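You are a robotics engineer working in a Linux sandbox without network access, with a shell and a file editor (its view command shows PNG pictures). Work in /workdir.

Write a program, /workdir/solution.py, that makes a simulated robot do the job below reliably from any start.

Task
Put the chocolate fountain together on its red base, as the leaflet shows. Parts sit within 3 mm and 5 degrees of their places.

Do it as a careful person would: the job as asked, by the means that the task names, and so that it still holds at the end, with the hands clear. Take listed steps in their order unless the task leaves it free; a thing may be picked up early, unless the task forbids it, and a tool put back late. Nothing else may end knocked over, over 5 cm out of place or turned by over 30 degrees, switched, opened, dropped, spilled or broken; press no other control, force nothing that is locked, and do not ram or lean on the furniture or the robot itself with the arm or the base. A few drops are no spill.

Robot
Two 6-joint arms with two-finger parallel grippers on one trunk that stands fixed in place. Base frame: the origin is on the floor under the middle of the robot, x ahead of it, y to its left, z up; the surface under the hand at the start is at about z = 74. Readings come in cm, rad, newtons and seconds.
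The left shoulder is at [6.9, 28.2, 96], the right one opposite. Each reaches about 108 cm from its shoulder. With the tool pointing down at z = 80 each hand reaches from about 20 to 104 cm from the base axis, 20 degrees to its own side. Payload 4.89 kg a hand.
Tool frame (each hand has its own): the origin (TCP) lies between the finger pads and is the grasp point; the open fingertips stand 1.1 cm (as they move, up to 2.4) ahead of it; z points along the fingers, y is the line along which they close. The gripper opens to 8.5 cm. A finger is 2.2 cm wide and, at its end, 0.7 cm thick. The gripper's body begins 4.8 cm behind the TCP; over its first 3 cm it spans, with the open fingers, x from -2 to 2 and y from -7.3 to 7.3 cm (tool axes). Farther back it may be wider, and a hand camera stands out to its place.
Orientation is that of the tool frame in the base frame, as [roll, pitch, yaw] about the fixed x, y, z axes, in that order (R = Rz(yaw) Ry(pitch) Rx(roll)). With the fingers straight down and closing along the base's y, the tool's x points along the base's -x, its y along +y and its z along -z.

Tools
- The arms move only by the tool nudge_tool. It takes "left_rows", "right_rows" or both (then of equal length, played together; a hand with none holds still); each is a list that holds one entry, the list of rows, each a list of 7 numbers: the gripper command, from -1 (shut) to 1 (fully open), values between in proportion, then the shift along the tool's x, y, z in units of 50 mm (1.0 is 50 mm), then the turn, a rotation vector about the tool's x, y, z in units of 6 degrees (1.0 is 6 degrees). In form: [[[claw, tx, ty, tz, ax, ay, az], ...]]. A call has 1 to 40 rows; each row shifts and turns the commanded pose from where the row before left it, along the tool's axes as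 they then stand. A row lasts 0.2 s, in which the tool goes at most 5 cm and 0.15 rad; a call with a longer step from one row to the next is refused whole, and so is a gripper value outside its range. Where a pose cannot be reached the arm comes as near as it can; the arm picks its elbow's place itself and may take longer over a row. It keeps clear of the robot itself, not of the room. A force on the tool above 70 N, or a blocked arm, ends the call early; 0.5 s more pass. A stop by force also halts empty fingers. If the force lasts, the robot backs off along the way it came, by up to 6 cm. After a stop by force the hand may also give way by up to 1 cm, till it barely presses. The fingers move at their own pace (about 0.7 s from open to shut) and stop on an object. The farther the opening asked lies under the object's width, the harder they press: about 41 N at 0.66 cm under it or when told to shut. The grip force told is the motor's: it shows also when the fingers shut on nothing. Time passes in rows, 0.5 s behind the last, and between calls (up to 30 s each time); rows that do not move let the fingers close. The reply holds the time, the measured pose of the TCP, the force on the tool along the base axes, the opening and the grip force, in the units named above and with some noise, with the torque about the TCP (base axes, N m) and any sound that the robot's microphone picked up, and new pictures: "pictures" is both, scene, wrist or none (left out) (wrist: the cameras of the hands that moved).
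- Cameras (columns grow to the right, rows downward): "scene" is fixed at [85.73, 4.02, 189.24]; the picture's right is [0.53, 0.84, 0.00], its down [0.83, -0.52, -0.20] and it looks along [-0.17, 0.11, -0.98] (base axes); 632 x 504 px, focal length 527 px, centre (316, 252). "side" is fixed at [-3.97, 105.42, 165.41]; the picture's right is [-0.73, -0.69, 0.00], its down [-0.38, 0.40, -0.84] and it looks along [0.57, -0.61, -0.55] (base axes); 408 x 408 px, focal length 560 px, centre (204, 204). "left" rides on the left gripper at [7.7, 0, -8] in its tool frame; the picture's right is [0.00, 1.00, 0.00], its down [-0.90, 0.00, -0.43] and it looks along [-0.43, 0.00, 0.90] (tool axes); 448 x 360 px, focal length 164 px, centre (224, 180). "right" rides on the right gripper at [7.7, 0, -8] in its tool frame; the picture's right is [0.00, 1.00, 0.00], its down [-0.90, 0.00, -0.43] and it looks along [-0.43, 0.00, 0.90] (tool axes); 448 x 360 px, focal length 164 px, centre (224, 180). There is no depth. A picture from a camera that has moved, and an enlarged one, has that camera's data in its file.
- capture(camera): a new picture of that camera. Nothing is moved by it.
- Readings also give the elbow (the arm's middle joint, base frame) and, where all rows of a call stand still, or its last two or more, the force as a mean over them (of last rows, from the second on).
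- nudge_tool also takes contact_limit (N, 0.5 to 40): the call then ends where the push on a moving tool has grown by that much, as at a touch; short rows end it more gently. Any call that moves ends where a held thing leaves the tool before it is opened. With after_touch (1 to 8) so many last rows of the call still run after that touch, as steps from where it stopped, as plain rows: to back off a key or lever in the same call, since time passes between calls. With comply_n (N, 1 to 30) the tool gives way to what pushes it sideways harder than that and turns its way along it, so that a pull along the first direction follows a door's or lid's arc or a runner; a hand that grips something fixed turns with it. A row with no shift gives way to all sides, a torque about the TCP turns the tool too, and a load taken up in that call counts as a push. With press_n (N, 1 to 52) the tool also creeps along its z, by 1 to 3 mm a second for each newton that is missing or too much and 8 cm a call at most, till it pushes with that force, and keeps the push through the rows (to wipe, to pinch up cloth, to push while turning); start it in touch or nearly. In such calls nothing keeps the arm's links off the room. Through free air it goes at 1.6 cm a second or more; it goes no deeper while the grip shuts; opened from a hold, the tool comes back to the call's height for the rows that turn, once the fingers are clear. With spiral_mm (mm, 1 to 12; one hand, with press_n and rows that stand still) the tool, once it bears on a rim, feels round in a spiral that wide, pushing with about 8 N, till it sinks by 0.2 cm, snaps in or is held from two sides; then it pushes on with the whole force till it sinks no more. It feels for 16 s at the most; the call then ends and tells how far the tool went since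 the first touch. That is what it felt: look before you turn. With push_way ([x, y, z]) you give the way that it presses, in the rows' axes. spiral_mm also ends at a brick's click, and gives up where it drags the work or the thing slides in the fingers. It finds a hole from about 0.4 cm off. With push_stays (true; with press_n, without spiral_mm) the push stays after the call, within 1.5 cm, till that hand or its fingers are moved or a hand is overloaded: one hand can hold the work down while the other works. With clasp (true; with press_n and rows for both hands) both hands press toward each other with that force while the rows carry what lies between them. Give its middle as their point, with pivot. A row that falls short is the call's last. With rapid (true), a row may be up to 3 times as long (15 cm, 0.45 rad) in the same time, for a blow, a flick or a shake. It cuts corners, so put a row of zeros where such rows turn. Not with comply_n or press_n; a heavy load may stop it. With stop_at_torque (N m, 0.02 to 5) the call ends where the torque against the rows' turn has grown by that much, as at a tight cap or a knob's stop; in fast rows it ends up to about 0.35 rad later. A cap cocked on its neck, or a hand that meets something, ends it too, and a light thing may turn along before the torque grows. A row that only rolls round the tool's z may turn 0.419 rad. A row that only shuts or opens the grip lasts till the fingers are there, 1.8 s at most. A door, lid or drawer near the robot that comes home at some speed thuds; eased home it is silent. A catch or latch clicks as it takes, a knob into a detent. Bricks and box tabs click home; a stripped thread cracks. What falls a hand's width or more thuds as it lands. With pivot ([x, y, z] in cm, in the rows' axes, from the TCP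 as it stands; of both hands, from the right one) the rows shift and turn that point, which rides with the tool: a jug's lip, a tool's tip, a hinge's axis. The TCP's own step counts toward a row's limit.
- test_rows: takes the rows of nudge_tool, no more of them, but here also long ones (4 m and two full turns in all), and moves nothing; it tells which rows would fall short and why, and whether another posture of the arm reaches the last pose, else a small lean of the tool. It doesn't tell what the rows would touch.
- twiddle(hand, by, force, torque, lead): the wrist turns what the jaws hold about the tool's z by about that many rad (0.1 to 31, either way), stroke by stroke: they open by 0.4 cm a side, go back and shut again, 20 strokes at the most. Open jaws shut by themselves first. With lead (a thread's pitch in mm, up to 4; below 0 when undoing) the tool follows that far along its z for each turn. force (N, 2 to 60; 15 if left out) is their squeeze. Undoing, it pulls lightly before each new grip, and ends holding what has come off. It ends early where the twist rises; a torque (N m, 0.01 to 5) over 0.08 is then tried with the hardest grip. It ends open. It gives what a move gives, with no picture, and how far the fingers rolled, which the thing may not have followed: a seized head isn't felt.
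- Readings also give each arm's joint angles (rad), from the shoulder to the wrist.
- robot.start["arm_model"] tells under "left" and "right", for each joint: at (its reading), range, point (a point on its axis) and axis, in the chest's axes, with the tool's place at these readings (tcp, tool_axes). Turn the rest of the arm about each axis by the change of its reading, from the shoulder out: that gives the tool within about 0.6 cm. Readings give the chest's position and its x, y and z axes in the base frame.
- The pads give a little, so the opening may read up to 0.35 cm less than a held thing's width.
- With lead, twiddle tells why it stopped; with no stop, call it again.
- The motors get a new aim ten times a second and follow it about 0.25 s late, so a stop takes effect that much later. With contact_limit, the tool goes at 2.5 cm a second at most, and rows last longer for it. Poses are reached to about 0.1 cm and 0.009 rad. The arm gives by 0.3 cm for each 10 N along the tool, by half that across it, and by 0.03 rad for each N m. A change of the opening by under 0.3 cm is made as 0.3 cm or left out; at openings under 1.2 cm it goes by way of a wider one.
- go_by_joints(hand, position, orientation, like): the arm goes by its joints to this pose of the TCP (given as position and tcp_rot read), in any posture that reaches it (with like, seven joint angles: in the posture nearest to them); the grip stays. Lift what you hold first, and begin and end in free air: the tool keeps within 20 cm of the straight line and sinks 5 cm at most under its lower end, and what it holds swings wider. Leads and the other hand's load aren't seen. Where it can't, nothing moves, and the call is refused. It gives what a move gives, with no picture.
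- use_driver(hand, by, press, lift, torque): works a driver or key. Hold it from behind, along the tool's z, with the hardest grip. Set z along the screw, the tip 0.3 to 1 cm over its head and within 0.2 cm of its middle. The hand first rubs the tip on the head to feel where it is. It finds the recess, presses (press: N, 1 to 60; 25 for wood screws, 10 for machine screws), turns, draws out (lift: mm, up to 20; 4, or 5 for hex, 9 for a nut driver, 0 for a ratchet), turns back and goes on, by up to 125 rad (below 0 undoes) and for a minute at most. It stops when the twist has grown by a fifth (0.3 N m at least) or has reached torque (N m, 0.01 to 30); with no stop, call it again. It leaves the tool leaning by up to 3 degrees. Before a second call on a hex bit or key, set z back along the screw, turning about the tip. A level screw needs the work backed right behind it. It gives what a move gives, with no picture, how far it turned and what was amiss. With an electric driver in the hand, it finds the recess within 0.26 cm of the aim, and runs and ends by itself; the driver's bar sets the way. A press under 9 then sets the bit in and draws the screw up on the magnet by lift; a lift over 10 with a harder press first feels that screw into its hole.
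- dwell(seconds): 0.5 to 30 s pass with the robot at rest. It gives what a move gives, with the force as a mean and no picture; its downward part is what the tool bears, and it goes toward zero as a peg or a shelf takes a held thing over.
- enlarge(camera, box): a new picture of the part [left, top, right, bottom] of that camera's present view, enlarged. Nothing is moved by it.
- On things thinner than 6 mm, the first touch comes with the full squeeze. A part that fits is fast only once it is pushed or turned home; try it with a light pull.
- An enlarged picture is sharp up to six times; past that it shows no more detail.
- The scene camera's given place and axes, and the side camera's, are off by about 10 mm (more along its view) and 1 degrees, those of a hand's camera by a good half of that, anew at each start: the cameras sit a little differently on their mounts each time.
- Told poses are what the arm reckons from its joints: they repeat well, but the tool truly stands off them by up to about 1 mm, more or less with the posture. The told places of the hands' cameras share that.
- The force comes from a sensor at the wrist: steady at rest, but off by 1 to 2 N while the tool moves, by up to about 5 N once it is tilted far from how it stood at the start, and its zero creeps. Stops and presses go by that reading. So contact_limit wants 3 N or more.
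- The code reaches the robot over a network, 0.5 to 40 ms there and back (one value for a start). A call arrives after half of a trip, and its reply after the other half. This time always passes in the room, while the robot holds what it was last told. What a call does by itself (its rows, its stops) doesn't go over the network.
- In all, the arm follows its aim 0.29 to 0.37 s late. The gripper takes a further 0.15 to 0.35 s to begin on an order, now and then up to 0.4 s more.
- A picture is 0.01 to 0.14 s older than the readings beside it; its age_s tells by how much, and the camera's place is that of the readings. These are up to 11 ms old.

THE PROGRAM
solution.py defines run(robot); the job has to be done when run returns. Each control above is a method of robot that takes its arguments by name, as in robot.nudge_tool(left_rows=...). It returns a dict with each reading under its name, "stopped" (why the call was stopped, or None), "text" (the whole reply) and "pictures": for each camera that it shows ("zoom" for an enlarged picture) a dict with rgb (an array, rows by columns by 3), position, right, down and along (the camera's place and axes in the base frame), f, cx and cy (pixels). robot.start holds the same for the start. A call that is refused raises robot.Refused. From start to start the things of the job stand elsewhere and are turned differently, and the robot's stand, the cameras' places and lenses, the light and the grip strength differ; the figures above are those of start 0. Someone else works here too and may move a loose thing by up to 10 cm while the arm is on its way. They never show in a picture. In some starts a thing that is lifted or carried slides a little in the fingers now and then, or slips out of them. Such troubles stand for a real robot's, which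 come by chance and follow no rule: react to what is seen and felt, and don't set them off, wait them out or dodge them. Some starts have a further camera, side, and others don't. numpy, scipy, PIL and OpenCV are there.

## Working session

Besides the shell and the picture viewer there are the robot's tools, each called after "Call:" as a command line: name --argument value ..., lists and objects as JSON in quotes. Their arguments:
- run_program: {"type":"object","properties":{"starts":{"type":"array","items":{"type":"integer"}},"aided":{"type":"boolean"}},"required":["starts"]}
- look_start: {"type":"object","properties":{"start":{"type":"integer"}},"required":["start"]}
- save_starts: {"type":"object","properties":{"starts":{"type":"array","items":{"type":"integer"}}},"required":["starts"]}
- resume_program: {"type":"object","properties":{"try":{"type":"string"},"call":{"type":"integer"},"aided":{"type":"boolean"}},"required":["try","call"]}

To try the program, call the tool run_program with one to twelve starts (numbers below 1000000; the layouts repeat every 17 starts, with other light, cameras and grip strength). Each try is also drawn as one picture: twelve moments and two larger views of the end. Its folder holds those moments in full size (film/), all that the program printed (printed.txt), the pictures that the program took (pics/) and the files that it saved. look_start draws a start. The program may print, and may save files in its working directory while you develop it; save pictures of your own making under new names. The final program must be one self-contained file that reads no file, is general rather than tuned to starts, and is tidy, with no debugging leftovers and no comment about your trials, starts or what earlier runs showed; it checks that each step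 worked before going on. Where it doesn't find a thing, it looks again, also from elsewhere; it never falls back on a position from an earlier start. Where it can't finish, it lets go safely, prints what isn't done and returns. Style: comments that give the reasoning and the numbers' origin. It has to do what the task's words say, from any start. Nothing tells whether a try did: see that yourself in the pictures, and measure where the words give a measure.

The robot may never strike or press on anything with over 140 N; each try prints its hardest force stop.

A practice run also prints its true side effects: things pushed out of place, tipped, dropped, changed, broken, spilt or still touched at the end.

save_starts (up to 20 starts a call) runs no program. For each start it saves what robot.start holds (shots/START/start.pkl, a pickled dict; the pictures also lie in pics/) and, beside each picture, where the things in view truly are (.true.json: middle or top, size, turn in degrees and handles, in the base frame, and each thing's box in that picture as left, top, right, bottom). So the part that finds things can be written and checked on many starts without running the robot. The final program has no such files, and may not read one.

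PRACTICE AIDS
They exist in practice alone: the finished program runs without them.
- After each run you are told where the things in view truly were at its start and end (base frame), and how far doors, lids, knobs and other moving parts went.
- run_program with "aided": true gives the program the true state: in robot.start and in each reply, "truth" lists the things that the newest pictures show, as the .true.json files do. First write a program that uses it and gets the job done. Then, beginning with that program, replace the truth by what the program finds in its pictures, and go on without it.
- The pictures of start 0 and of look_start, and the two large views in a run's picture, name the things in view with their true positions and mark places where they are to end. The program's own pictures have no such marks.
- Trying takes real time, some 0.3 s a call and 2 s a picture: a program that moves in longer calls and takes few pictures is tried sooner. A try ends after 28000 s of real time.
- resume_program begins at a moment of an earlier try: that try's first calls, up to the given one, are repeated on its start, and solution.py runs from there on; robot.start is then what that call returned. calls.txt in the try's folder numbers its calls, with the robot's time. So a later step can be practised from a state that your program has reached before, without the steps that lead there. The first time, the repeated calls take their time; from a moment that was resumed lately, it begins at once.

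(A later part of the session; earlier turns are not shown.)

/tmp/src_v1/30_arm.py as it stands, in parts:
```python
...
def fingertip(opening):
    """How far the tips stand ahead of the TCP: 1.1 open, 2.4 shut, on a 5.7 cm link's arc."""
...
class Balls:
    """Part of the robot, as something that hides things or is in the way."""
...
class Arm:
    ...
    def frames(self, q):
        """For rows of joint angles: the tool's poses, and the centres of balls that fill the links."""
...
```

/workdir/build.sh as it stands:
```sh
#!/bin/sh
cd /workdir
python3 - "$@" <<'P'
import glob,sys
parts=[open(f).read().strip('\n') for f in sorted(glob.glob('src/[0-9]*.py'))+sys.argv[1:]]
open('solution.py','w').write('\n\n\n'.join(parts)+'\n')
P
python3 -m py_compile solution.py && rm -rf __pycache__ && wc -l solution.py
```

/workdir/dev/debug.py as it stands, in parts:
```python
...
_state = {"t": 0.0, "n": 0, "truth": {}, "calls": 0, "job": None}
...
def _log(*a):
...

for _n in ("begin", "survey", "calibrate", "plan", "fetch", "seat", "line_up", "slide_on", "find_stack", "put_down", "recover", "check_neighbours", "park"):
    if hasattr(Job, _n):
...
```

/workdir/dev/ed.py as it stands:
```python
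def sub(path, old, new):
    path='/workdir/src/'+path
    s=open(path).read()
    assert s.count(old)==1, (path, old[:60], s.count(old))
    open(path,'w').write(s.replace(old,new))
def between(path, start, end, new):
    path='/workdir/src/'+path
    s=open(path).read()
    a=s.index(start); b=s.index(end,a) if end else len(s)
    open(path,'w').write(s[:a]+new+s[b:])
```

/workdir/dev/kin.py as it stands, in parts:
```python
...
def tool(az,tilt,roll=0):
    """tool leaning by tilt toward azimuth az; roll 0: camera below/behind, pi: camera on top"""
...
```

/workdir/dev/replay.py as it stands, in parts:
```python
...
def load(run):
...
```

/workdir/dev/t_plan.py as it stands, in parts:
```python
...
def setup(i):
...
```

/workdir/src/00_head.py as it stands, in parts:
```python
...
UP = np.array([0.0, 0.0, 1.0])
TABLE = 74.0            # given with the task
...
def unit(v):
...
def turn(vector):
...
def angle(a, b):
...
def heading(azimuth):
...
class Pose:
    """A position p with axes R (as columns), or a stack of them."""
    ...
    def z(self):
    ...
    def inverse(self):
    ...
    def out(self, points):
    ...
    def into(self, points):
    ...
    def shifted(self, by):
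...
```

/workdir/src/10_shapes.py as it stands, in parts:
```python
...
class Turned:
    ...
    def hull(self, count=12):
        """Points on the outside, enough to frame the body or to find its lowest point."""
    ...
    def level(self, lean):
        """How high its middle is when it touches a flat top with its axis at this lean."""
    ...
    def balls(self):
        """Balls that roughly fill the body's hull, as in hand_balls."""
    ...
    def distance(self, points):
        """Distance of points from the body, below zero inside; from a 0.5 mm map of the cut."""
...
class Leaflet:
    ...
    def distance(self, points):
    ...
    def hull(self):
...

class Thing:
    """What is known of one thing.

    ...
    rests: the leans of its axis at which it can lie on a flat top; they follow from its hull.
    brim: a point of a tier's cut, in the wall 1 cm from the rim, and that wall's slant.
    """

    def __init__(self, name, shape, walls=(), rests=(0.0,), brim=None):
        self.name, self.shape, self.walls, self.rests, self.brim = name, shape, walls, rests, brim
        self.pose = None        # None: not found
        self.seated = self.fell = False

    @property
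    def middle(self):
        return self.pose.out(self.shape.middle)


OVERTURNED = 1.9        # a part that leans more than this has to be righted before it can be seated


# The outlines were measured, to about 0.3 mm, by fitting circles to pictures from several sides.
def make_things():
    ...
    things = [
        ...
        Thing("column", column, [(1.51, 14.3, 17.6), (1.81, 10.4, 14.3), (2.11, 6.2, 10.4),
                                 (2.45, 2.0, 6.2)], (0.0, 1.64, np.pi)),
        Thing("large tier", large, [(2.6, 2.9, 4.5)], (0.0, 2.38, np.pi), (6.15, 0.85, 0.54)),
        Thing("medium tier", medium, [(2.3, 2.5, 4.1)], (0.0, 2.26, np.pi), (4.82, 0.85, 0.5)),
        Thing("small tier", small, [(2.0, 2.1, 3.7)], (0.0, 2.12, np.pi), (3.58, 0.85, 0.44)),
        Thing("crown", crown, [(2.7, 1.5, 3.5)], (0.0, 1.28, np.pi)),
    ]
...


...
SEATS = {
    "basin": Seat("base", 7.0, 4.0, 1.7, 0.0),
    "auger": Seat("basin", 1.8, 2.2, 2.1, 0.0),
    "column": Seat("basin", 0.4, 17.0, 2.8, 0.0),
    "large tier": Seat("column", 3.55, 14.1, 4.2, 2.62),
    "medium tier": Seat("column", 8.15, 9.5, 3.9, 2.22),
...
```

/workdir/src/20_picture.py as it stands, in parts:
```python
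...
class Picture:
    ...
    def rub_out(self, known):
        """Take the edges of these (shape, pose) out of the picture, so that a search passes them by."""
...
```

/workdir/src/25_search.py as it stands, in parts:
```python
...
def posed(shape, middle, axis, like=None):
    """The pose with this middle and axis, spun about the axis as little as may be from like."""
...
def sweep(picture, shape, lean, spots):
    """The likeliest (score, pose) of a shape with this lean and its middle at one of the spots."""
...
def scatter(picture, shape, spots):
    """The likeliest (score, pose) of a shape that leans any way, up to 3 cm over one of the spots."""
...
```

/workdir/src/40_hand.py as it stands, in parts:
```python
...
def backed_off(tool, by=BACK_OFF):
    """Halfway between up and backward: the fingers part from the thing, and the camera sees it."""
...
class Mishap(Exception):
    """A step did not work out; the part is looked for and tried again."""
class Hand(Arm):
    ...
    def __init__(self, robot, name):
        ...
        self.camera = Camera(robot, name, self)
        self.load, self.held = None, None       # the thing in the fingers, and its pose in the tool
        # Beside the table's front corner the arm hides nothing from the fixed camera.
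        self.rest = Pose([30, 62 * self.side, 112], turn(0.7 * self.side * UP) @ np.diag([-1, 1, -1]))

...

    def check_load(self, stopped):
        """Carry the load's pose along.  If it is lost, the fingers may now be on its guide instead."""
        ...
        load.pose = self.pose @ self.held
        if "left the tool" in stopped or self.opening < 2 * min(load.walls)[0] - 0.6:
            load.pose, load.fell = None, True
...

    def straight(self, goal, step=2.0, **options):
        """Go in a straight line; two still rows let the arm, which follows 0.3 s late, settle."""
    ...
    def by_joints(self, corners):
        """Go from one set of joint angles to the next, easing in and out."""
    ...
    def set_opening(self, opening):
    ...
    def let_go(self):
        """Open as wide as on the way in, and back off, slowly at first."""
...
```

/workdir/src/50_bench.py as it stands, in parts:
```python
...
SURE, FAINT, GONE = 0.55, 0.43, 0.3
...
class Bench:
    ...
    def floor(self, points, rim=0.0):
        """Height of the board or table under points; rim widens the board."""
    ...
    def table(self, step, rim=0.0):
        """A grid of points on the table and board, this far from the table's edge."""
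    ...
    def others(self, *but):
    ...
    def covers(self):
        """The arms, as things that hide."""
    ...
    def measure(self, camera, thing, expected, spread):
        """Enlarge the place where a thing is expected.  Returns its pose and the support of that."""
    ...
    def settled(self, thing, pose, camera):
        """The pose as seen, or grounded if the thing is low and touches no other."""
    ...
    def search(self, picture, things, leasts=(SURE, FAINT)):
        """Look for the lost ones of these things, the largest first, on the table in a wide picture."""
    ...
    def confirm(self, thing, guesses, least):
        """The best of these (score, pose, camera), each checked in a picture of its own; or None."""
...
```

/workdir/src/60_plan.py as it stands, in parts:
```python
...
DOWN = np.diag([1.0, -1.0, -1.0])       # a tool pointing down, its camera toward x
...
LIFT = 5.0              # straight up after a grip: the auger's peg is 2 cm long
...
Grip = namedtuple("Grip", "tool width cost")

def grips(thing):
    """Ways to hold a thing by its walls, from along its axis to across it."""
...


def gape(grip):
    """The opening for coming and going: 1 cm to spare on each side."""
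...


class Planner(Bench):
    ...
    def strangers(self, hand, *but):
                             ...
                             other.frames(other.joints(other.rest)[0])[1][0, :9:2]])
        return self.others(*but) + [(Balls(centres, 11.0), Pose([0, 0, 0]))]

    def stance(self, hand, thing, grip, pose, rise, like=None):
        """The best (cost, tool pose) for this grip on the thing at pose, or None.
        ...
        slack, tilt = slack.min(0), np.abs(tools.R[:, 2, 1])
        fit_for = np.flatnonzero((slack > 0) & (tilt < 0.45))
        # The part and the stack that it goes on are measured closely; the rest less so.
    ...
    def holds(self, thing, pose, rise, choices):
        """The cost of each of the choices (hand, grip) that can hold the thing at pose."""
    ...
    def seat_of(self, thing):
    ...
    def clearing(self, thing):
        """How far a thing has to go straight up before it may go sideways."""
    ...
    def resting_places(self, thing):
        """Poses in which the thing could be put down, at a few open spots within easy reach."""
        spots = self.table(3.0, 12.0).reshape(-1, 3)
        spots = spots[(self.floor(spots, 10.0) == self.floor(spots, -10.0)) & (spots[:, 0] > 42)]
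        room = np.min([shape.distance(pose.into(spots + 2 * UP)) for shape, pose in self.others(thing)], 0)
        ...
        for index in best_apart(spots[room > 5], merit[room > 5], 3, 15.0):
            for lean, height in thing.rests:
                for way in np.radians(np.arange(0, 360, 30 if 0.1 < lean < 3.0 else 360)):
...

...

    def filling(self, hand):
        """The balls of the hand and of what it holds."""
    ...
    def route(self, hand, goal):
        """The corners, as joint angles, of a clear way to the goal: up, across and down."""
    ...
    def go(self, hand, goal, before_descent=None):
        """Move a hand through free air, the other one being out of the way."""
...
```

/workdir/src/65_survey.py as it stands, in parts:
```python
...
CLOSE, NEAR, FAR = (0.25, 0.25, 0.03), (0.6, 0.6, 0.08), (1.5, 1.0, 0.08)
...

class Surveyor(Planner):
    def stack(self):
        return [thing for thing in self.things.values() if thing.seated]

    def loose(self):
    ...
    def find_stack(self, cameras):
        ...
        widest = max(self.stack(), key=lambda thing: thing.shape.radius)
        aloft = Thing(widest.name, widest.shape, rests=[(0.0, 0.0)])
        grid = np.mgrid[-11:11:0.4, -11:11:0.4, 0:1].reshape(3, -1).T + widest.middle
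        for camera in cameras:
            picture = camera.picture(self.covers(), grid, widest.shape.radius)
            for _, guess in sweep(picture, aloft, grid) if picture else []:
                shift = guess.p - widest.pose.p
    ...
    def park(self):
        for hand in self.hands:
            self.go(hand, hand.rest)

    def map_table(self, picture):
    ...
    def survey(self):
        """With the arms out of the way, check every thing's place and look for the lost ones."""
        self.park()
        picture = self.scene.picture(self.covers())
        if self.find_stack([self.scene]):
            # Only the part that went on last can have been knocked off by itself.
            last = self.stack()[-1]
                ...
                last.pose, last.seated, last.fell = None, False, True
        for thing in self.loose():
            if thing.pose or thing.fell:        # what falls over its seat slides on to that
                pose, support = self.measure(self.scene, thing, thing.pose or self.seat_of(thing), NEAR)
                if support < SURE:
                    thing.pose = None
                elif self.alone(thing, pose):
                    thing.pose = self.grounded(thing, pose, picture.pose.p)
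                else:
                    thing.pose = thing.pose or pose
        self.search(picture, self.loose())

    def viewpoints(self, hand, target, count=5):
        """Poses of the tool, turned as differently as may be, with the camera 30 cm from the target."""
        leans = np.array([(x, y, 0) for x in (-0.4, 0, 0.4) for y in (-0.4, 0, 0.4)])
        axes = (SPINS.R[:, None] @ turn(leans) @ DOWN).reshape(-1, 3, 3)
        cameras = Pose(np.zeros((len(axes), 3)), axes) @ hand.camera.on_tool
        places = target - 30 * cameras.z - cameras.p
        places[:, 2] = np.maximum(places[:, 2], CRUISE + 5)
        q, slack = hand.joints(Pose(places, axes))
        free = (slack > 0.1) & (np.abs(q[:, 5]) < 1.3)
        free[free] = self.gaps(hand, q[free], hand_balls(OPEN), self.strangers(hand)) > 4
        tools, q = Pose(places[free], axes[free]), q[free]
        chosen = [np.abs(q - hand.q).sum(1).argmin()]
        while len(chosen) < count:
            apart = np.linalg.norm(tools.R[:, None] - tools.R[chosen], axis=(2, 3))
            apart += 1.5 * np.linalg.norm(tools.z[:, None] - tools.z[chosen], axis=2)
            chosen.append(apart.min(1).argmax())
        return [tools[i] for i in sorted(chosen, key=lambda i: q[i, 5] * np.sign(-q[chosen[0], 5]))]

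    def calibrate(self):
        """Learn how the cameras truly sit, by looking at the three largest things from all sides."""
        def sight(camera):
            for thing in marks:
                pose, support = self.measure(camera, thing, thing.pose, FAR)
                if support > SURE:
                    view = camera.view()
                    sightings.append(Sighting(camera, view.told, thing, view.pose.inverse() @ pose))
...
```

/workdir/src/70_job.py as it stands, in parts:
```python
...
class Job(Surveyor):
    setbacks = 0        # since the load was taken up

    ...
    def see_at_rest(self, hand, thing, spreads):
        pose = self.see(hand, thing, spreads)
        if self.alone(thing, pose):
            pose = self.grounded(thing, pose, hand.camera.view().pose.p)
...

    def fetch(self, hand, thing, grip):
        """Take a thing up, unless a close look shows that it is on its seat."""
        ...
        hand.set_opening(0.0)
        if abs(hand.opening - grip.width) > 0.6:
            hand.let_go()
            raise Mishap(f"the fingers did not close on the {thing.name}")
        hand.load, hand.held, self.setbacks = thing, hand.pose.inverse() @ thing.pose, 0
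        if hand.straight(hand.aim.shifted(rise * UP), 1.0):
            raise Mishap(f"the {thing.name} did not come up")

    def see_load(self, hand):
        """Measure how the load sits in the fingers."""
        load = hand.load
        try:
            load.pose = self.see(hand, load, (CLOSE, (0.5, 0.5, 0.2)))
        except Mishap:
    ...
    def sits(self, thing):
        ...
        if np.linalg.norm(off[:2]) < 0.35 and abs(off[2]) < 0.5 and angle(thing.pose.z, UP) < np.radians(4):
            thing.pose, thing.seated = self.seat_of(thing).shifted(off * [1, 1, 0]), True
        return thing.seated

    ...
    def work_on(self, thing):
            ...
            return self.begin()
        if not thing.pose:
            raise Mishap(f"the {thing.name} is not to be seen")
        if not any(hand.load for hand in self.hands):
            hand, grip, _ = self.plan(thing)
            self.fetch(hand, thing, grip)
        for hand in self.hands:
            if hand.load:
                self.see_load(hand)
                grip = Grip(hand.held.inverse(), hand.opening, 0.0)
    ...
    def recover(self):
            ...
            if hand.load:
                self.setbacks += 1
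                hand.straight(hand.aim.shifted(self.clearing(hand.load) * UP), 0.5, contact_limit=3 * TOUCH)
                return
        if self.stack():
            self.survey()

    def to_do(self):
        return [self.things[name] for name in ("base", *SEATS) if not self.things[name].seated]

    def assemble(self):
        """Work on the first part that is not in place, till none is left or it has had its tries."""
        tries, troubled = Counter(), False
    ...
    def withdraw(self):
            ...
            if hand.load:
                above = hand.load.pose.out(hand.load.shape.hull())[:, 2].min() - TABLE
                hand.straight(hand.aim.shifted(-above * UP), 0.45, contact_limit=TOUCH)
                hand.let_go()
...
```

```bash
cd /workdir/dev && python3 - <<'P'
from ed import *
sub('10_shapes.py','''    brim: a point of a tier's cut, in the wall 1 cm from the rim, and that wall's slant.
''','''    righting: leans at which to let it go if it is overturned, so that it tips the right way.
''')
sub('10_shapes.py','''rests=(0.0,), brim=None):
        self.name, self.shape, self.walls, self.rests, self.brim = name, shape, walls, rests, brim
''','''rests=(0.0,), righting=()):
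        self.name, self.shape, self.walls = name, shape, walls
        self.rests, self.righting = rests, righting
''')
sub('10_shapes.py',', (6.15, 0.85, 0.54))',', (0.6, 0.8, 1.0))')
sub('10_shapes.py',', (4.82, 0.85, 0.5))',', (0.6, 0.8, 1.0))')
sub('10_shapes.py',', (3.58, 0.85, 0.44))',', (0.6, 0.8, 1.0))')
sub('10_shapes.py','(0.0, 1.28, np.pi)),','(0.0, 1.28, np.pi), (1.28, 1.55, 1.8)),')
sub('10_shapes.py','(0.0, 1.64, np.pi)),','(0.0, 1.64, np.pi), (1.64,)),')
sub('10_shapes.py','''        return self.pose.out(self.shape.middle)
''','''        return self.pose.out(self.shape.middle)

    @property
    def overturned(self):
        return angle(self.pose.z, UP) > OVERTURNED
''')
sub('10_shapes.py','''OVERTURNED = 1.9        # a part that leans more than this has to be righted before it can be seated


''','')
sub('10_shapes.py','''class Thing:
''','''OVERTURNED = 1.9        # a part that leans more than this is as a rule righted before it is seated


class Thing:
''')

between('60_plan.py','def grips(thing):','def gape(grip)','''def grips(thing, flipped=False):
    """Ways to hold a thing by its walls, from along its axis to across it; flipped, from below."""
    # A long part is best seen, and hangs best, in line with the tool.  For a ring a lean of
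    # 45 degrees puts the camera on its axis, to look through it at what it goes on.
    top = thing.shape.height
    best = 0.0 if top > 8 else np.radians(45)
    frame = Pose(top * UP, DOWN) if flipped else Pose([0, 0, 0])
    for rank, (radius, low, high) in enumerate(thing.walls):
        if flipped:
            low, high = top - high, top - low
        for lean in np.radians(np.arange(-110, 111, 10)):       # above zero the camera is on top
            axes = turn([0, -lean, 0]) @ DOWN
            # The tips reach past the axis, by less on a wall so thin that they would meet the table.
            past = min(1.1, 0.55 * radius) if abs(lean) > 0.5 else 1.1
            # The pad's lowest corner (it is 2.2 wide) stays 0.25 above the wall's foot.
            height = max((low + high) / 2, low + 0.25 + past * abs(np.cos(lean)) + 1.1 * abs(np.sin(lean)))
            place = height * UP - (fingertip(2 * radius) - past) * axes[:, 2]
            yield Grip(frame @ Pose(place, axes), 2 * radius, 0.3 * rank + 0.8 * abs(lean - best))


def brim_grips(thing):
    """Ways to pinch an overturned tier's wall, which slants by 0.5 rad, just inside its rim."""
    wall = Pose([thing.shape.radius - 0.36, 0, 0.45], turn([0, -0.5, 0]))
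    for side, slant in product((-1, 1), np.radians(np.arange(-70, 71, 10))):
        axes = turn([slant, 0, 0]) @ turn(side * np.pi / 2 * UP)
        yield Grip(wall @ Pose((0.7 - fingertip(0.5)) * axes[:, 2], axes), 0.6, abs(slant))


''')
sub('60_plan.py','(tilt < 0.45))','(tilt < 0.8))')
between('60_plan.py','''            for lean, height in thing.rests:''','    def filling(','''            for lean in leans:
                for way in np.radians(np.arange(0, 360, 30 if lean else 360)):
                    yield posed(thing.shape, spots[room > 5][index] + thing.shape.level(lean) * UP,
                                np.sin(lean) * heading(way) + np.cos(lean) * UP)

    def plan(self, thing, taken=None):
        """The hand and the grip to take a thing with, and a stopover unless that grip can seat it.

        taken: the (hand, grip) that it already hangs in; then it is the stopover that is wanted.
        """
        def cheapest(first, second):
            return min(((first[choice] + second[choice] + choice[1].cost, choice)
                        for choice in first if choice in second), key=lambda item: item[0],
                       default=(np.inf, None))

        choices = list(product(self.hands, grips(thing)))
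        goal = self.holds(thing, self.seat_of(thing), SEATS[thing.name].free + 2.0, choices)
        if thing.overturned:
            choices += product(self.hands, brim_grips(thing) if "tier" in thing.name else grips(thing, True))
        start = {taken: 0.0} if taken else self.holds(thing, thing.pose, self.clearing(thing), choices)
        best = (*cheapest(start, goal), None)
        for pose in self.resting_places(thing) if start and best[1] is None else ():
            cost, choice = cheapest(start, self.holds(thing, pose, LIFT, start))
            if cost < best[0]:
                # An overturned part may take two stopovers, so any step toward upright will do.
                cost += (2 * angle(pose.z, UP) if thing.overturned
                         else cheapest(self.holds(thing, pose, LIFT, goal), goal)[0])
                if cost < best[0]:
                    best = cost, choice, pose
        if best[1] is None:
            raise Mishap(f"no hand can take the {thing.name} to its seat")
        return (*best[1], best[2])

''')
sub('60_plan.py','''        spots = self.table(3.0, 12.0).reshape(-1, 3)
''','''        leans = thing.righting if thing.overturned else [lean for lean in thing.rests if lean < OVERTURNED]
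        spots = self.table(3.0, 12.0).reshape(-1, 3)
''')
sub('60_plan.py','''        return self.others(*but) + [(Balls(centres, 11.0), Pose([0, 0, 0]))]
''','''        obstacles = self.others(*but) + [(Balls(centres, 11.0), Pose([0, 0, 0]))]
        if any(thing.fell and not thing.pose for thing in self.things.values()):
            # Till a fallen part is found, it may stick out of the basin anywhere.
            obstacles.append((Balls(np.outer([12, 24], UP), 13.0), self.things["base"].pose))
        return obstacles
''')

sub('65_survey.py','''        aloft = Thing(widest.name, widest.shape, rests=[(0.0, 0.0)])
''','')
sub('65_survey.py','sweep(picture, aloft, grid)','sweep(picture, widest.shape, 0.0, grid)')
between('65_survey.py','''        for thing in self.loose():
            if thing.pose or thing.fell:''','    def viewpoints(','''        for thing in self.loose():
            if thing.pose and self.measure(self.scene, thing, thing.pose, CLOSE)[1] < SURE:
                thing.pose = None
            if thing.fell and not thing.pose:       # it may have fallen on to its guide
                pose, support = self.measure(self.scene, thing, self.seat_of(thing).shifted(UP), (0.6, 2.5, 0.1))
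                thing.pose = pose if support > SURE + 0.1 else None
        self.search(picture, [thing for thing in self.loose() if not thing.fell])
        self.search(picture, self.loose(), [SURE + 0.07])

    def look_for(self, thing):
        """Look for a part with the hands' cameras: at the stack, then over each half of the table.

        Having fallen it may lie on or against other things, at any lean.
        """
        thing.pose, thing.fell = None, True
        self.looks += 1
        around = np.mgrid[-11:11:0.5, -11:11:0.5, 0:1].reshape(3, -1).T
        tops = [np.unique([top.middle + around[np.linalg.norm(around, axis=1) < top.shape.radius + 2]
                           - UP], axis=1)[0] for top in self.stack() if top.shape.radius > 4][-2:]
        for at_stack, hand in product((True, False), self.hands[::-1] if self.looks % 2 else self.hands):
            target = self.stack()[-1].middle if at_stack else self.board.out([0, 35 * hand.side, 0])
            self.go(hand, self.viewpoints(hand, target, 3)[self.looks % 3])
            picture = hand.camera.picture(self.covers())
            patches = self.search(picture, [thing], [SURE + 0.07])
            patches += [(hand.camera.picture(picture.covers, spots, 6.0), spots) for spots in tops if at_stack]
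            guesses = []
            for close_up, spots in patches if not thing.pose else ():
                if close_up and len(spots) > 15:
                    close_up.rub_out(self.others())
                    guesses += [(*guess, hand.camera) for guess in scatter(close_up, thing.shape, spots)]
            thing.pose = thing.pose or self.confirm(thing, guesses, SURE)
            if thing.pose:
                return
        raise Mishap(f"the {thing.name} is not to be seen")

''')
sub('65_survey.py','''        tops = [np.unique([top.middle + around[np.linalg.norm(around, axis=1) < top.shape.radius + 2]
                           - UP], axis=1)[0] for top in self.stack() if top.shape.radius > 4][-2:]
''','''        tops = [top.middle - UP + around[np.linalg.norm(around, axis=1) < top.shape.radius + 2]
                for top in self.stack()[-4:] if top.shape.radius > 4 and (top.name != "base" or thing.name == "basin")]
''')
sub('65_survey.py','''class Surveyor(Planner):
''','''class Surveyor(Planner):
    looks = 0       # counts the searches by hand, so that each one is made from other places

''')

between('70_job.py','''        pose = self.see(hand, thing, spreads)
        if self.alone''','    def fetch(','''        thing.pose = self.settled(thing, self.see(hand, thing, spreads), hand.camera)

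''')
sub('70_job.py','if abs(hand.opening - grip.width) > 0.6:','if abs(hand.opening - grip.width) > min(0.6, grip.width - 0.05):')
sub('70_job.py','''        hand.let_go()
        self.see_at_rest(hand, thing, (NEAR, FAR))
''','''        hand.let_go()
        if min(abs(angle(pose.z, UP) - rest) for rest in thing.rests) < 0.01:
            self.see_at_rest(hand, thing, (NEAR, FAR))
        else:
            self.survey()       # it has tipped over

    def set_down_by_touch(self, hand):
        above = hand.load.pose.out(hand.load.shape.hull())[:, 2].min() - TABLE
        hand.straight(hand.aim.shifted(-(above + 3.0) * UP), 0.45, contact_limit=TOUCH)
        hand.let_go()
''')
between('70_job.py','''        if not thing.pose:
            raise Mishap(f"the {thing.name} is not to be seen")''','''        for hand in self.hands:
            if hand.load:
                self.see_load''','''        if not any(hand.load for hand in self.hands):
            if not thing.pose or self.setbacks > 1:
                self.look_for(thing)
            hand, grip, _ = self.plan(thing)
            self.fetch(hand, thing, grip)
''')
between('70_job.py','''        for hand in self.hands:
            if hand.load:
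                self.setbacks += 1''','''    def to_do''','''        self.setbacks += 1
        for hand in self.hands:
            if hand.load and self.setbacks < 5:
                hand.straight(hand.aim.shifted(self.clearing(hand.load) * UP), 0.5, contact_limit=3 * TOUCH)
                return
            if hand.load:
                self.set_down_by_touch(hand)
        if self.stack():
            self.survey()

''')
between('70_job.py','''                above = hand.load.pose.out(hand.load.shape.hull())[:, 2].min() - TABLE
                hand.straight(hand.aim.shifted(-above''','        self.park()\n\n\ndef run','''                self.set_down_by_touch(hand)
''')
sub('70_job.py','''    setbacks = 0        # since the load was taken up''','''    setbacks = 0        # since a part was last taken up or seated''')
sub('70_job.py','''            thing.pose, thing.seated = self.seat_of(thing).shifted(off * [1, 1, 0]), True
''','''            thing.pose, thing.seated, self.setbacks = self.seat_of(thing).shifted(off * [1, 1, 0]), True, 0
''')
sub('70_job.py','''        hand.load, hand.held, self.setbacks = thing, hand.pose.inverse() @ thing.pose, 0
''','''        hand.take(thing)
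        self.setbacks = 0
''')
sub('40_hand.py','''    def check_load(self, stopped):''','''    def take(self, thing):
        self.load, self.held = thing, self.pose.inverse() @ thing.pose
        # Each guide is at least 0.6 thinner than the part's thinnest wall.
        self.thinnest = min(self.opening, 2 * min(thing.walls)[0]) - 0.6

    def check_load(self, stopped):''')
sub('40_hand.py','self.opening < 2 * min(load.walls)[0] - 0.6:','self.opening < self.thinnest:')
sub('40_hand.py','''        self.load, self.held = None, None       # the thing in the fingers, and its pose in the tool
''','''        self.load, self.held = None, None       # the thing in the fingers, and its pose in the tool
        self.thinnest = 0.0                     # an opening under this is not the load's
''')
P
cd .. && ./build.sh dev/debug.py && cat dev/fake.py dev/lib.py | head -70
```

```text
1966 solution.py
from lib import *
def load_pic(f):
    d=json.load(open(f));d={k:(np.array(v) if isinstance(v,list) else v) for k,v in d.items()}
    d['rgb']=cv2.imread(f[:-5]+'.png')[...,::-1].copy();return d
class Fake:
    """parked-arm scene camera of layout i; arms jump to where they are told"""
    class Refused(Exception): pass
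    def __init__(s,i,parked=True):
        s.start=pickle.load(open(f'{here}/../shots/{i}/start.pkl','rb'));s.n=0
        d=glob.glob(f'{here}/../runs/00[56]_start{i}/pics')[0]
        s.full=load_pic(sorted(glob.glob(d+'/*_scene.json'))[-1])
        H,W=s.full['rgb'].shape[:2]
        s.big=cv2.resize(s.full['rgb'],(4*W,4*H),interpolation=cv2.INTER_CUBIC)
        for f in glob.glob(d+'/*_zoom.json'):
            z=load_pic(f);x=int(round(4*s.full['cx']-z['cx']));y=int(round(4*s.full['cy']-z['cy']))
            s.big[y:y+H,x:x+W]=z['rgb']
        s.tool={}
        for h in('left','right'):
            s.tool[h]=Pose(s.start[h+'_position'],Rotation.from_euler('xyz',s.start[h+'_tcp_rot']).as_matrix())
        s.rows=0
    def capture(s,camera): s.n+=1;return {'pictures':{camera:s.full}}
    def enlarge(s,camera,box):
        s.n+=1;H,W=s.full['rgb'].shape[:2];l,t,r,b=box;k=min(W/(r-l),H/(b-t))
        src=s.big if k>=3.5 else cv2.GaussianBlur(s.big,(0,0),1.2/k)
        M=np.array([[k/4,0,-k*l+k/8-.5],[0,k/4,-k*t+k/8-.5]])
        z=dict(s.full);z['rgb']=cv2.warpAffine(src,M,(W,H),flags=cv2.INTER_LINEAR,borderMode=cv2.BORDER_REPLICATE)
        z['f']=z['f']*k;z['cx']=(z['cx']-l)*k;z['cy']=(z['cy']-t)*k
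        return {'pictures':{'zoom':z}}
    def nudge_tool(s,left_rows=None,right_rows=None,**kw):
        h='left' if left_rows else 'right';rows=(left_rows or right_rows)[0];s.rows+=len(rows)+4
        for r in rows:
            r=np.array(r);assert np.linalg.norm(r[1:4])<=1 and np.linalg.norm(r[4:])*np.radians(6)<=.15,r
            s.tool[h]=s.tool[h]@Pose(r[1:4]*5,turn(r[4:]*np.radians(6)))
        q,_=Arm(h,s.start).joints(s.tool[h])
        return {'stopped':None,h+'_position':s.tool[h].p,h+'_tcp_rot':Rotation.from_matrix(s.tool[h].R).as_euler('xyz'),h+'_joint angles':np.insert(q,2,0),h+'_opening':(r[0]+1)/2*8.5,h+'_wrist_force':[0,0,0]}
import glob,os,sys
here=_here=os.path.dirname(os.path.abspath(__file__))
for _f in sorted(glob.glob(_here+'/../src/[0-9]*.py')): exec(compile(open(_f).read(),_f,'exec'))
import pickle,time,json
from sheet import sheet
def draw(pic,items,im=None,spacing=5.,k=1):
    im=pic.rgb.copy() if im is None else im
    if k!=1 and im.shape[0]==pic.rgb.shape[0]: im=cv2.resize(im,None,fx=k,fy=k,interpolation=cv2.INTER_CUBIC)
    for sh,po in items:
        u,n=pic.trace(*pic.edges(sh,po,items,spacing))
        if not len(u): continue
        w,wo=pic.nearest_edges(u,n,2)
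        for p,ok in zip(u,(wo>.3)&(np.abs(w)<1.25)): cv2.circle(im,tuple((((p+.5)*k-.5)*16).astype(int)),14,(0,255,0) if ok else (255,0,255),-1,cv2.LINE_AA,4)
    return im
NAMES={'fountain base':'base','fountain basin':'basin','spiral auger':'auger','fountain column':'column','large fountain tier':'large tier','medium fountain tier':'medium tier','small fountain tier':'small tier','fountain crown':'crown','fountain leaflet':'leaflet','blue fountain board':'board'}
def truth(i):
    th={}
    for f in glob.glob(f'{_here}/../shots/{i}/pics/*.true.json'):
        for t in json.load(open(f))['things']: th[NAMES[t['name']]]=t
    return th
```

```bash
cd /workdir/dev && python3 - <<'P'
from ed import *
sub('65_survey.py','''                for top in self.stack()[-4:] if top.shape.radius > 4 and (top.name != "base" or thing.name == "basin")]''','''                for top in self.stack()[1:] or self.stack() if top.shape.radius > 4]''')
P
cat > t_upset.py <<'P'
from t_plan import *
rng=np.random.default_rng(int(sys.argv[1]))
cases=[('crown',2),('crown',1),('large tier',2),('medium tier',2),('small tier',2),('medium tier',1),('small tier',1),('auger',1),('column',1)]
if len(sys.argv)>2: cases=[cases[int(c)] for c in sys.argv[2:]]
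for n,k in cases:
    i=rng.integers(17);f,b=setup(i);t=time.time()
    for m in SEATS:
        if m==n: break
        b.things[m].pose=b.seat_of(b.things[m]);b.things[m].seated=True
    T=b.things[n];home=T.middle;L=T.rests[k]
    while True:
        s=rng.uniform(0,.8);p=home*(1-s)+b.things['base'].middle*s+rng.normal(size=3)*6;p[2]=b.floor(p)+T.shape.level(L)
        T.pose=posed(T.shape,p,np.sin(L)*heading(rng.uniform(0,7))+np.cos(L)*UP);B=T.shape.balls()
        if min((sh.distance(pl.into(T.pose.out(B[:,:3])))-B[:,3]).min() for sh,pl in b.others(T))>0.5 and np.ptp(b.floor(T.pose.out(T.shape.hull())))==0: break
    out=f'{i} {n} {L:.1f} at {p[:2].round()} base+{np.linalg.norm((p-b.things["base"].middle)[:2]):.0f}'
    try:
        for _ in range(4):
            h,g,stop=b.plan(T)
            c,tool=b.stance(h,T,g,T.pose,LIFT);b.go(h,backed_off(tool));h.set_opening(gape(g));h.straight(tool)
            h.set_opening(g.width);h.take(T);h.straight(tool.shifted(LIFT*UP))
            goal,rise=(stop,LIFT) if stop else (b.seat_of(T),SEATS[n].free+2)
            c2,tool2=b.stance(h,T,g,goal,rise);b.go(h,tool2.shifted(rise*UP));h.straight(tool2)
            h.load=None;h.set_opening(gape(g));h.straight(backed_off(tool2))
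            out+=f" |{h.name[0]} w{g.width:.1f} el {np.degrees(np.arcsin(-tool.z[2])):.0f}>{np.degrees(np.arcsin(-tool2.z[2])):.0f} c {c:.1f} {c2:.1f}"+(f" lean {angle(stop.z,UP):.1f}" if stop else ' seated')
            if not stop: break
            a=angle(stop.z,UP);r=0 if a<1.1 else min(T.rests[1],1.64)
            T.pose=posed(T.shape,T.middle+(T.shape.level(r)-T.shape.level(a))*UP,np.sin(r)*unit(stop.z*[1,1,0])+np.cos(r)*UP)
    except Mishap as e: out+=f' FAIL {e}'
    print(out,f'cpu {time.time()-t:.0f}',flush=True)
P
(timeout 550 python3 t_upset.py 1 > u1.txt 2>&1 &) ; timeout 550 python3 t_upset.py 2; cat u1.txt
```

```text
14 crown 3.1 at [75. 34.] base+23 |l w5.4 el 30>43 c 0.4 0.5 lean 1.3 |l w5.4 el 83>10 c 0.4 0.6 seated cpu 10
4 crown 1.3 at [80. 32.] base+24 |l w5.4 el 71>30 c 1.1 0.3 seated cpu 2
3 large tier 3.1 at [73. 36.] base+21 |l w0.6 el 49>5 c 0.6 0.9 lean 1.0 |l w5.2 el 40>40 c 0.1 0.1 seated cpu 11
8 medium tier 3.1 at [57. 28.] base+32 |l w0.6 el 42>14 c 0.7 0.8 lean 1.0 |l w4.6 el 40>40 c 0.1 0.1 seated cpu 15
1 small tier 3.1 at [59. 29.] base+17 |l w0.6 el 49>8 c 0.6 1.2 lean 1.0 |l w4.0 el 40>40 c 0.1 0.1 seated cpu 10
11 medium tier 2.3 at [56. 33.] base+26 |l w0.6 el 87>14 c 0.3 0.7 lean 1.0 |l w4.6 el 50>50 c 0.4 0.1 seated cpu 12
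1 small tier 2.1 at [57. 34.] base+23 |l w4.0 el 59>0 c 0.8 0.5 seated cpu 2
12 auger 1.6 at [ 63. -18.] base+29 |r w2.1 el 60>30 c 0.1 0.2 seated cpu 3
15 column 1.6 at [ 85. -16.] base+32 |r w4.2 el 46>40 c 0.3 0.5 seated cpu 3
8 crown 3.1 at [70. 15.] base+19 |l w5.4 el 40>49 c 0.2 0.3 lean 1.5 |l w5.4 el 67>40 c 0.5 0.3 seated cpu 11
8 crown 1.3 at [63. 23.] base+26 |l w5.4 el 67>40 c 0.2 0.3 seated cpu 2
16 large tier 3.1 at [82. 24.] base+15 |l w0.6 el 42>3 c 0.7 0.9 lean 0.8 |l w5.2 el 40>40 c 0.1 0.3 seated cpu 16
2 medium tier 3.1 at [61. 31.] base+28 |l w0.6 el 42>14 c 0.7 0.8 lean 1.0 |l w4.6 el 40>40 c 0.4 0.1 seated cpu 17
13 small tier 3.1 at [70. 17.] base+14 |l w0.6 el 49>7 c 0.7 1.0 lean 1.0 |l w4.0 el 40>40 c 0.1 0.1 seated cpu 14
/workdir/dev/../src/40_hand.py:89: UserWarning: Gimbal lock detected. Setting third angle to zero since it is not possible to uniquely determine all angles.
  stopped = self.follow([tools[k] for k in range(count)] + [tools[-1]] * 2)
/workdir/dev/../src/40_hand.py:73: UserWarning: Gimbal lock detected. Setting third angle to zero since it is not possible to uniquely determine all angles.
  return self.follow([self.aim.toward(goal, (k + 1) / count) for k in range(count)] + [goal] * 2,
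/workdir/dev/../src/40_hand.py:95: UserWarning: Gimbal lock detected. Setting third angle to zero since it is not possible to uniquely determine all angles.
  self.follow([self.aim])
4 medium tier 2.3 at [68. 26.] base+17 |l w4.6 el 51>0 c 0.5 0.9 seated cpu 2
14 small tier 2.1 at [58. 23.] base+17 |l w4.0 el 49>10 c 0.4 0.5 seated cpu 2
14 auger 1.6 at [ 49. -14.] base+32 |l w2.1 el 60>30 c 0.2 0.2 seated cpu 3
8 column 1.6 at [ 65. -29.] base+26 |r w4.2 el 46>40 c 0.3 0.3 seated cpu 3/workdir/dev/../src/40_hand.py:89: UserWarning: Gimbal lock detected. Setting third angle to zero since it is not possible to uniquely determine all angles.
  stopped = self.follow([tools[k] for k in range(count)] + [tools[-1]] * 2)
/workdir/dev/../src/40_hand.py:73: UserWarning: Gimbal lock detected. Setting third angle to zero since it is not possible to uniquely determine all angles.
  return self.follow([self.aim.toward(goal, (k + 1) / count) for k in range(count)] + [goal] * 2,
/workdir/dev/../src/40_hand.py:95: UserWarning: Gimbal lock detected. Setting third angle to zero since it is not possible to uniquely determine all angles.
  self.follow([self.aim])
```

```bash
cd /workdir; sed -i 's/"find_stack", "put_down"/"find_stack", "look_for", "put_down"/' dev/debug.py && cat > dev/lab.py <<'P'
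# ---- drop lab: lets parts fall on purpose, to exercise the recovery
_rng = np.random.default_rng()
_MODES = {"basin": {"none": 2, "transit": 1, "stack": 1}, "auger": {"transit": 1, "stack": 2},
          "column": {"none": 3, "transit": 1, "stack": 2}, "large tier": {"stack": 1, "flip": 1},
          "medium tier": {"stack": 1, "flip": 1}, "small tier": {"stack": 1, "flip": 1}, "crown": {"stack": 1, "flip": 1}}
_dropped = set()
_seat = Job.seat


def _lab_seat(self, hand, tool):
    thing = hand.load
    if thing.name in _dropped:
        return _seat(self, hand, tool)
    _dropped.add(thing.name)
    w = _MODES[thing.name]
    mode = _rng.choice(list(w), p=np.array(list(w.values())) / sum(w.values()))
    if mode == "none":
        return _seat(self, hand, tool)
    hover = tool.shifted((SEATS[thing.name].free + 2.8) * UP)
    if mode == "transit":
        way = self.route(hand, hover)
        q = np.vstack([np.linspace(a, b, 20) for a, b in zip(way, way[1:])])
        p = hand.frames(q)[0].p
        s = np.r_[0, np.cumsum(np.linalg.norm(np.diff(p, axis=0), axis=1))]
        k = np.searchsorted(s, _rng.uniform(.1, .8) * s[-1])
        hand.by_joints(way[:k // 20 + 1] + [q[k]])
    elif mode == "stack":
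        way = unit((hand.pose.p - hover.p) * [1, 1, 0])
        self.go(hand, hover.shifted(_rng.uniform(1.5, 9) * turn(_rng.normal() * .5 * UP) @ way))
    else:
        grip = Grip(hand.held.inverse(), hand.opening, 0.0)
        for _ in range(200):
            lean = _rng.uniform(2.2, 2.7)
            pose = posed(thing.shape, thing.middle * [1, 1, 0] + (86 + _rng.uniform(0, 4)) * UP, np.sin(lean) * heading(_rng.uniform(0, 7)) + np.cos(lean) * UP)
            st = self.stance(hand, thing, grip, pose, 1.0)
            if st:
                self.go(hand, st[1])
                break
    _log("LAB drop", thing.name, mode, thing.middle, "lean", round(angle(thing.pose.z, UP), 2), "stack", self.things["base"].pose.p[:2])
    thing.pose, thing.fell = None, True
    hand.let_go()
    raise Mishap(f"lab {thing.name} {mode}")


Job.seat = _lab_seat
_scatter = scatter
_sc_file = open("scatter.pkl", "wb")


def scatter(picture, shape, spots):
    t = _time.process_time()
    r = _scatter(picture, shape, spots)
    job = _state["job"]
    names = {id(t.shape): t.name for t in job.things.values()}
    name = names[id(shape)]
    tr = _state["truth"].get(name)
    _log("  scatter", name, len(spots), f"cpu {_time.process_time() - t:.1f}", [(round(float(s), 2), p.out(shape.middle).round(1).tolist(), round(angle(p.z, UP), 1)) for s, p in r[:2]], "TRUE", tr and (tr["centre"], tr["tilt"]))
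    _pickle.dump(dict(name=name, cam=picture.camera.name, told=(picture.told.p, picture.told.R), mount=(picture.camera.mount.p, picture.camera.mount.R),
                      f=picture.f, centre=picture.centre, png=cv2.imencode(".png", picture.rgb)[1], spots=spots,
                      others=[(names.get(id(s)), p.p, p.R) for s, p in job.others()], covers=[(p.out(b.centres), b.radii) for b, p in picture.covers], truth=tr), _sc_file)
    _sc_file.flush()
    return r


_assemble = Job.assemble


def _lab_assemble(self):
    global TRIES
    TRIES = 6
    while True:
        _assemble(self)
        if not self.to_do() or self.to_do()[0].name in ("base", "basin", "column"):
            return
        thing = self.to_do()[0]
        _log("LAB gave up", thing.name)
        print("GAVE UP", thing.name)
        self.withdraw()
        keep = thing.pose
        if keep is not None:
            self.things["old " + thing.name] = Thing("old", copy.copy(thing.shape))
            self.things["old " + thing.name].pose = keep
        thing.seated, thing.fell, self.setbacks = True, False, 0
        thing.pose = self.seat_of(thing)
        self.find_stack = lambda cameras: False


Job.assemble = _lab_assemble
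_print = print


def print(*a, **k):
    if "file" in k or not str(a[0]).startswith("Setback"):
        _print(*a, **k)
    else:
        _log(*a)
P
./build.sh dev/debug.py dev/lab.py
```

```text
2064 solution.py
```

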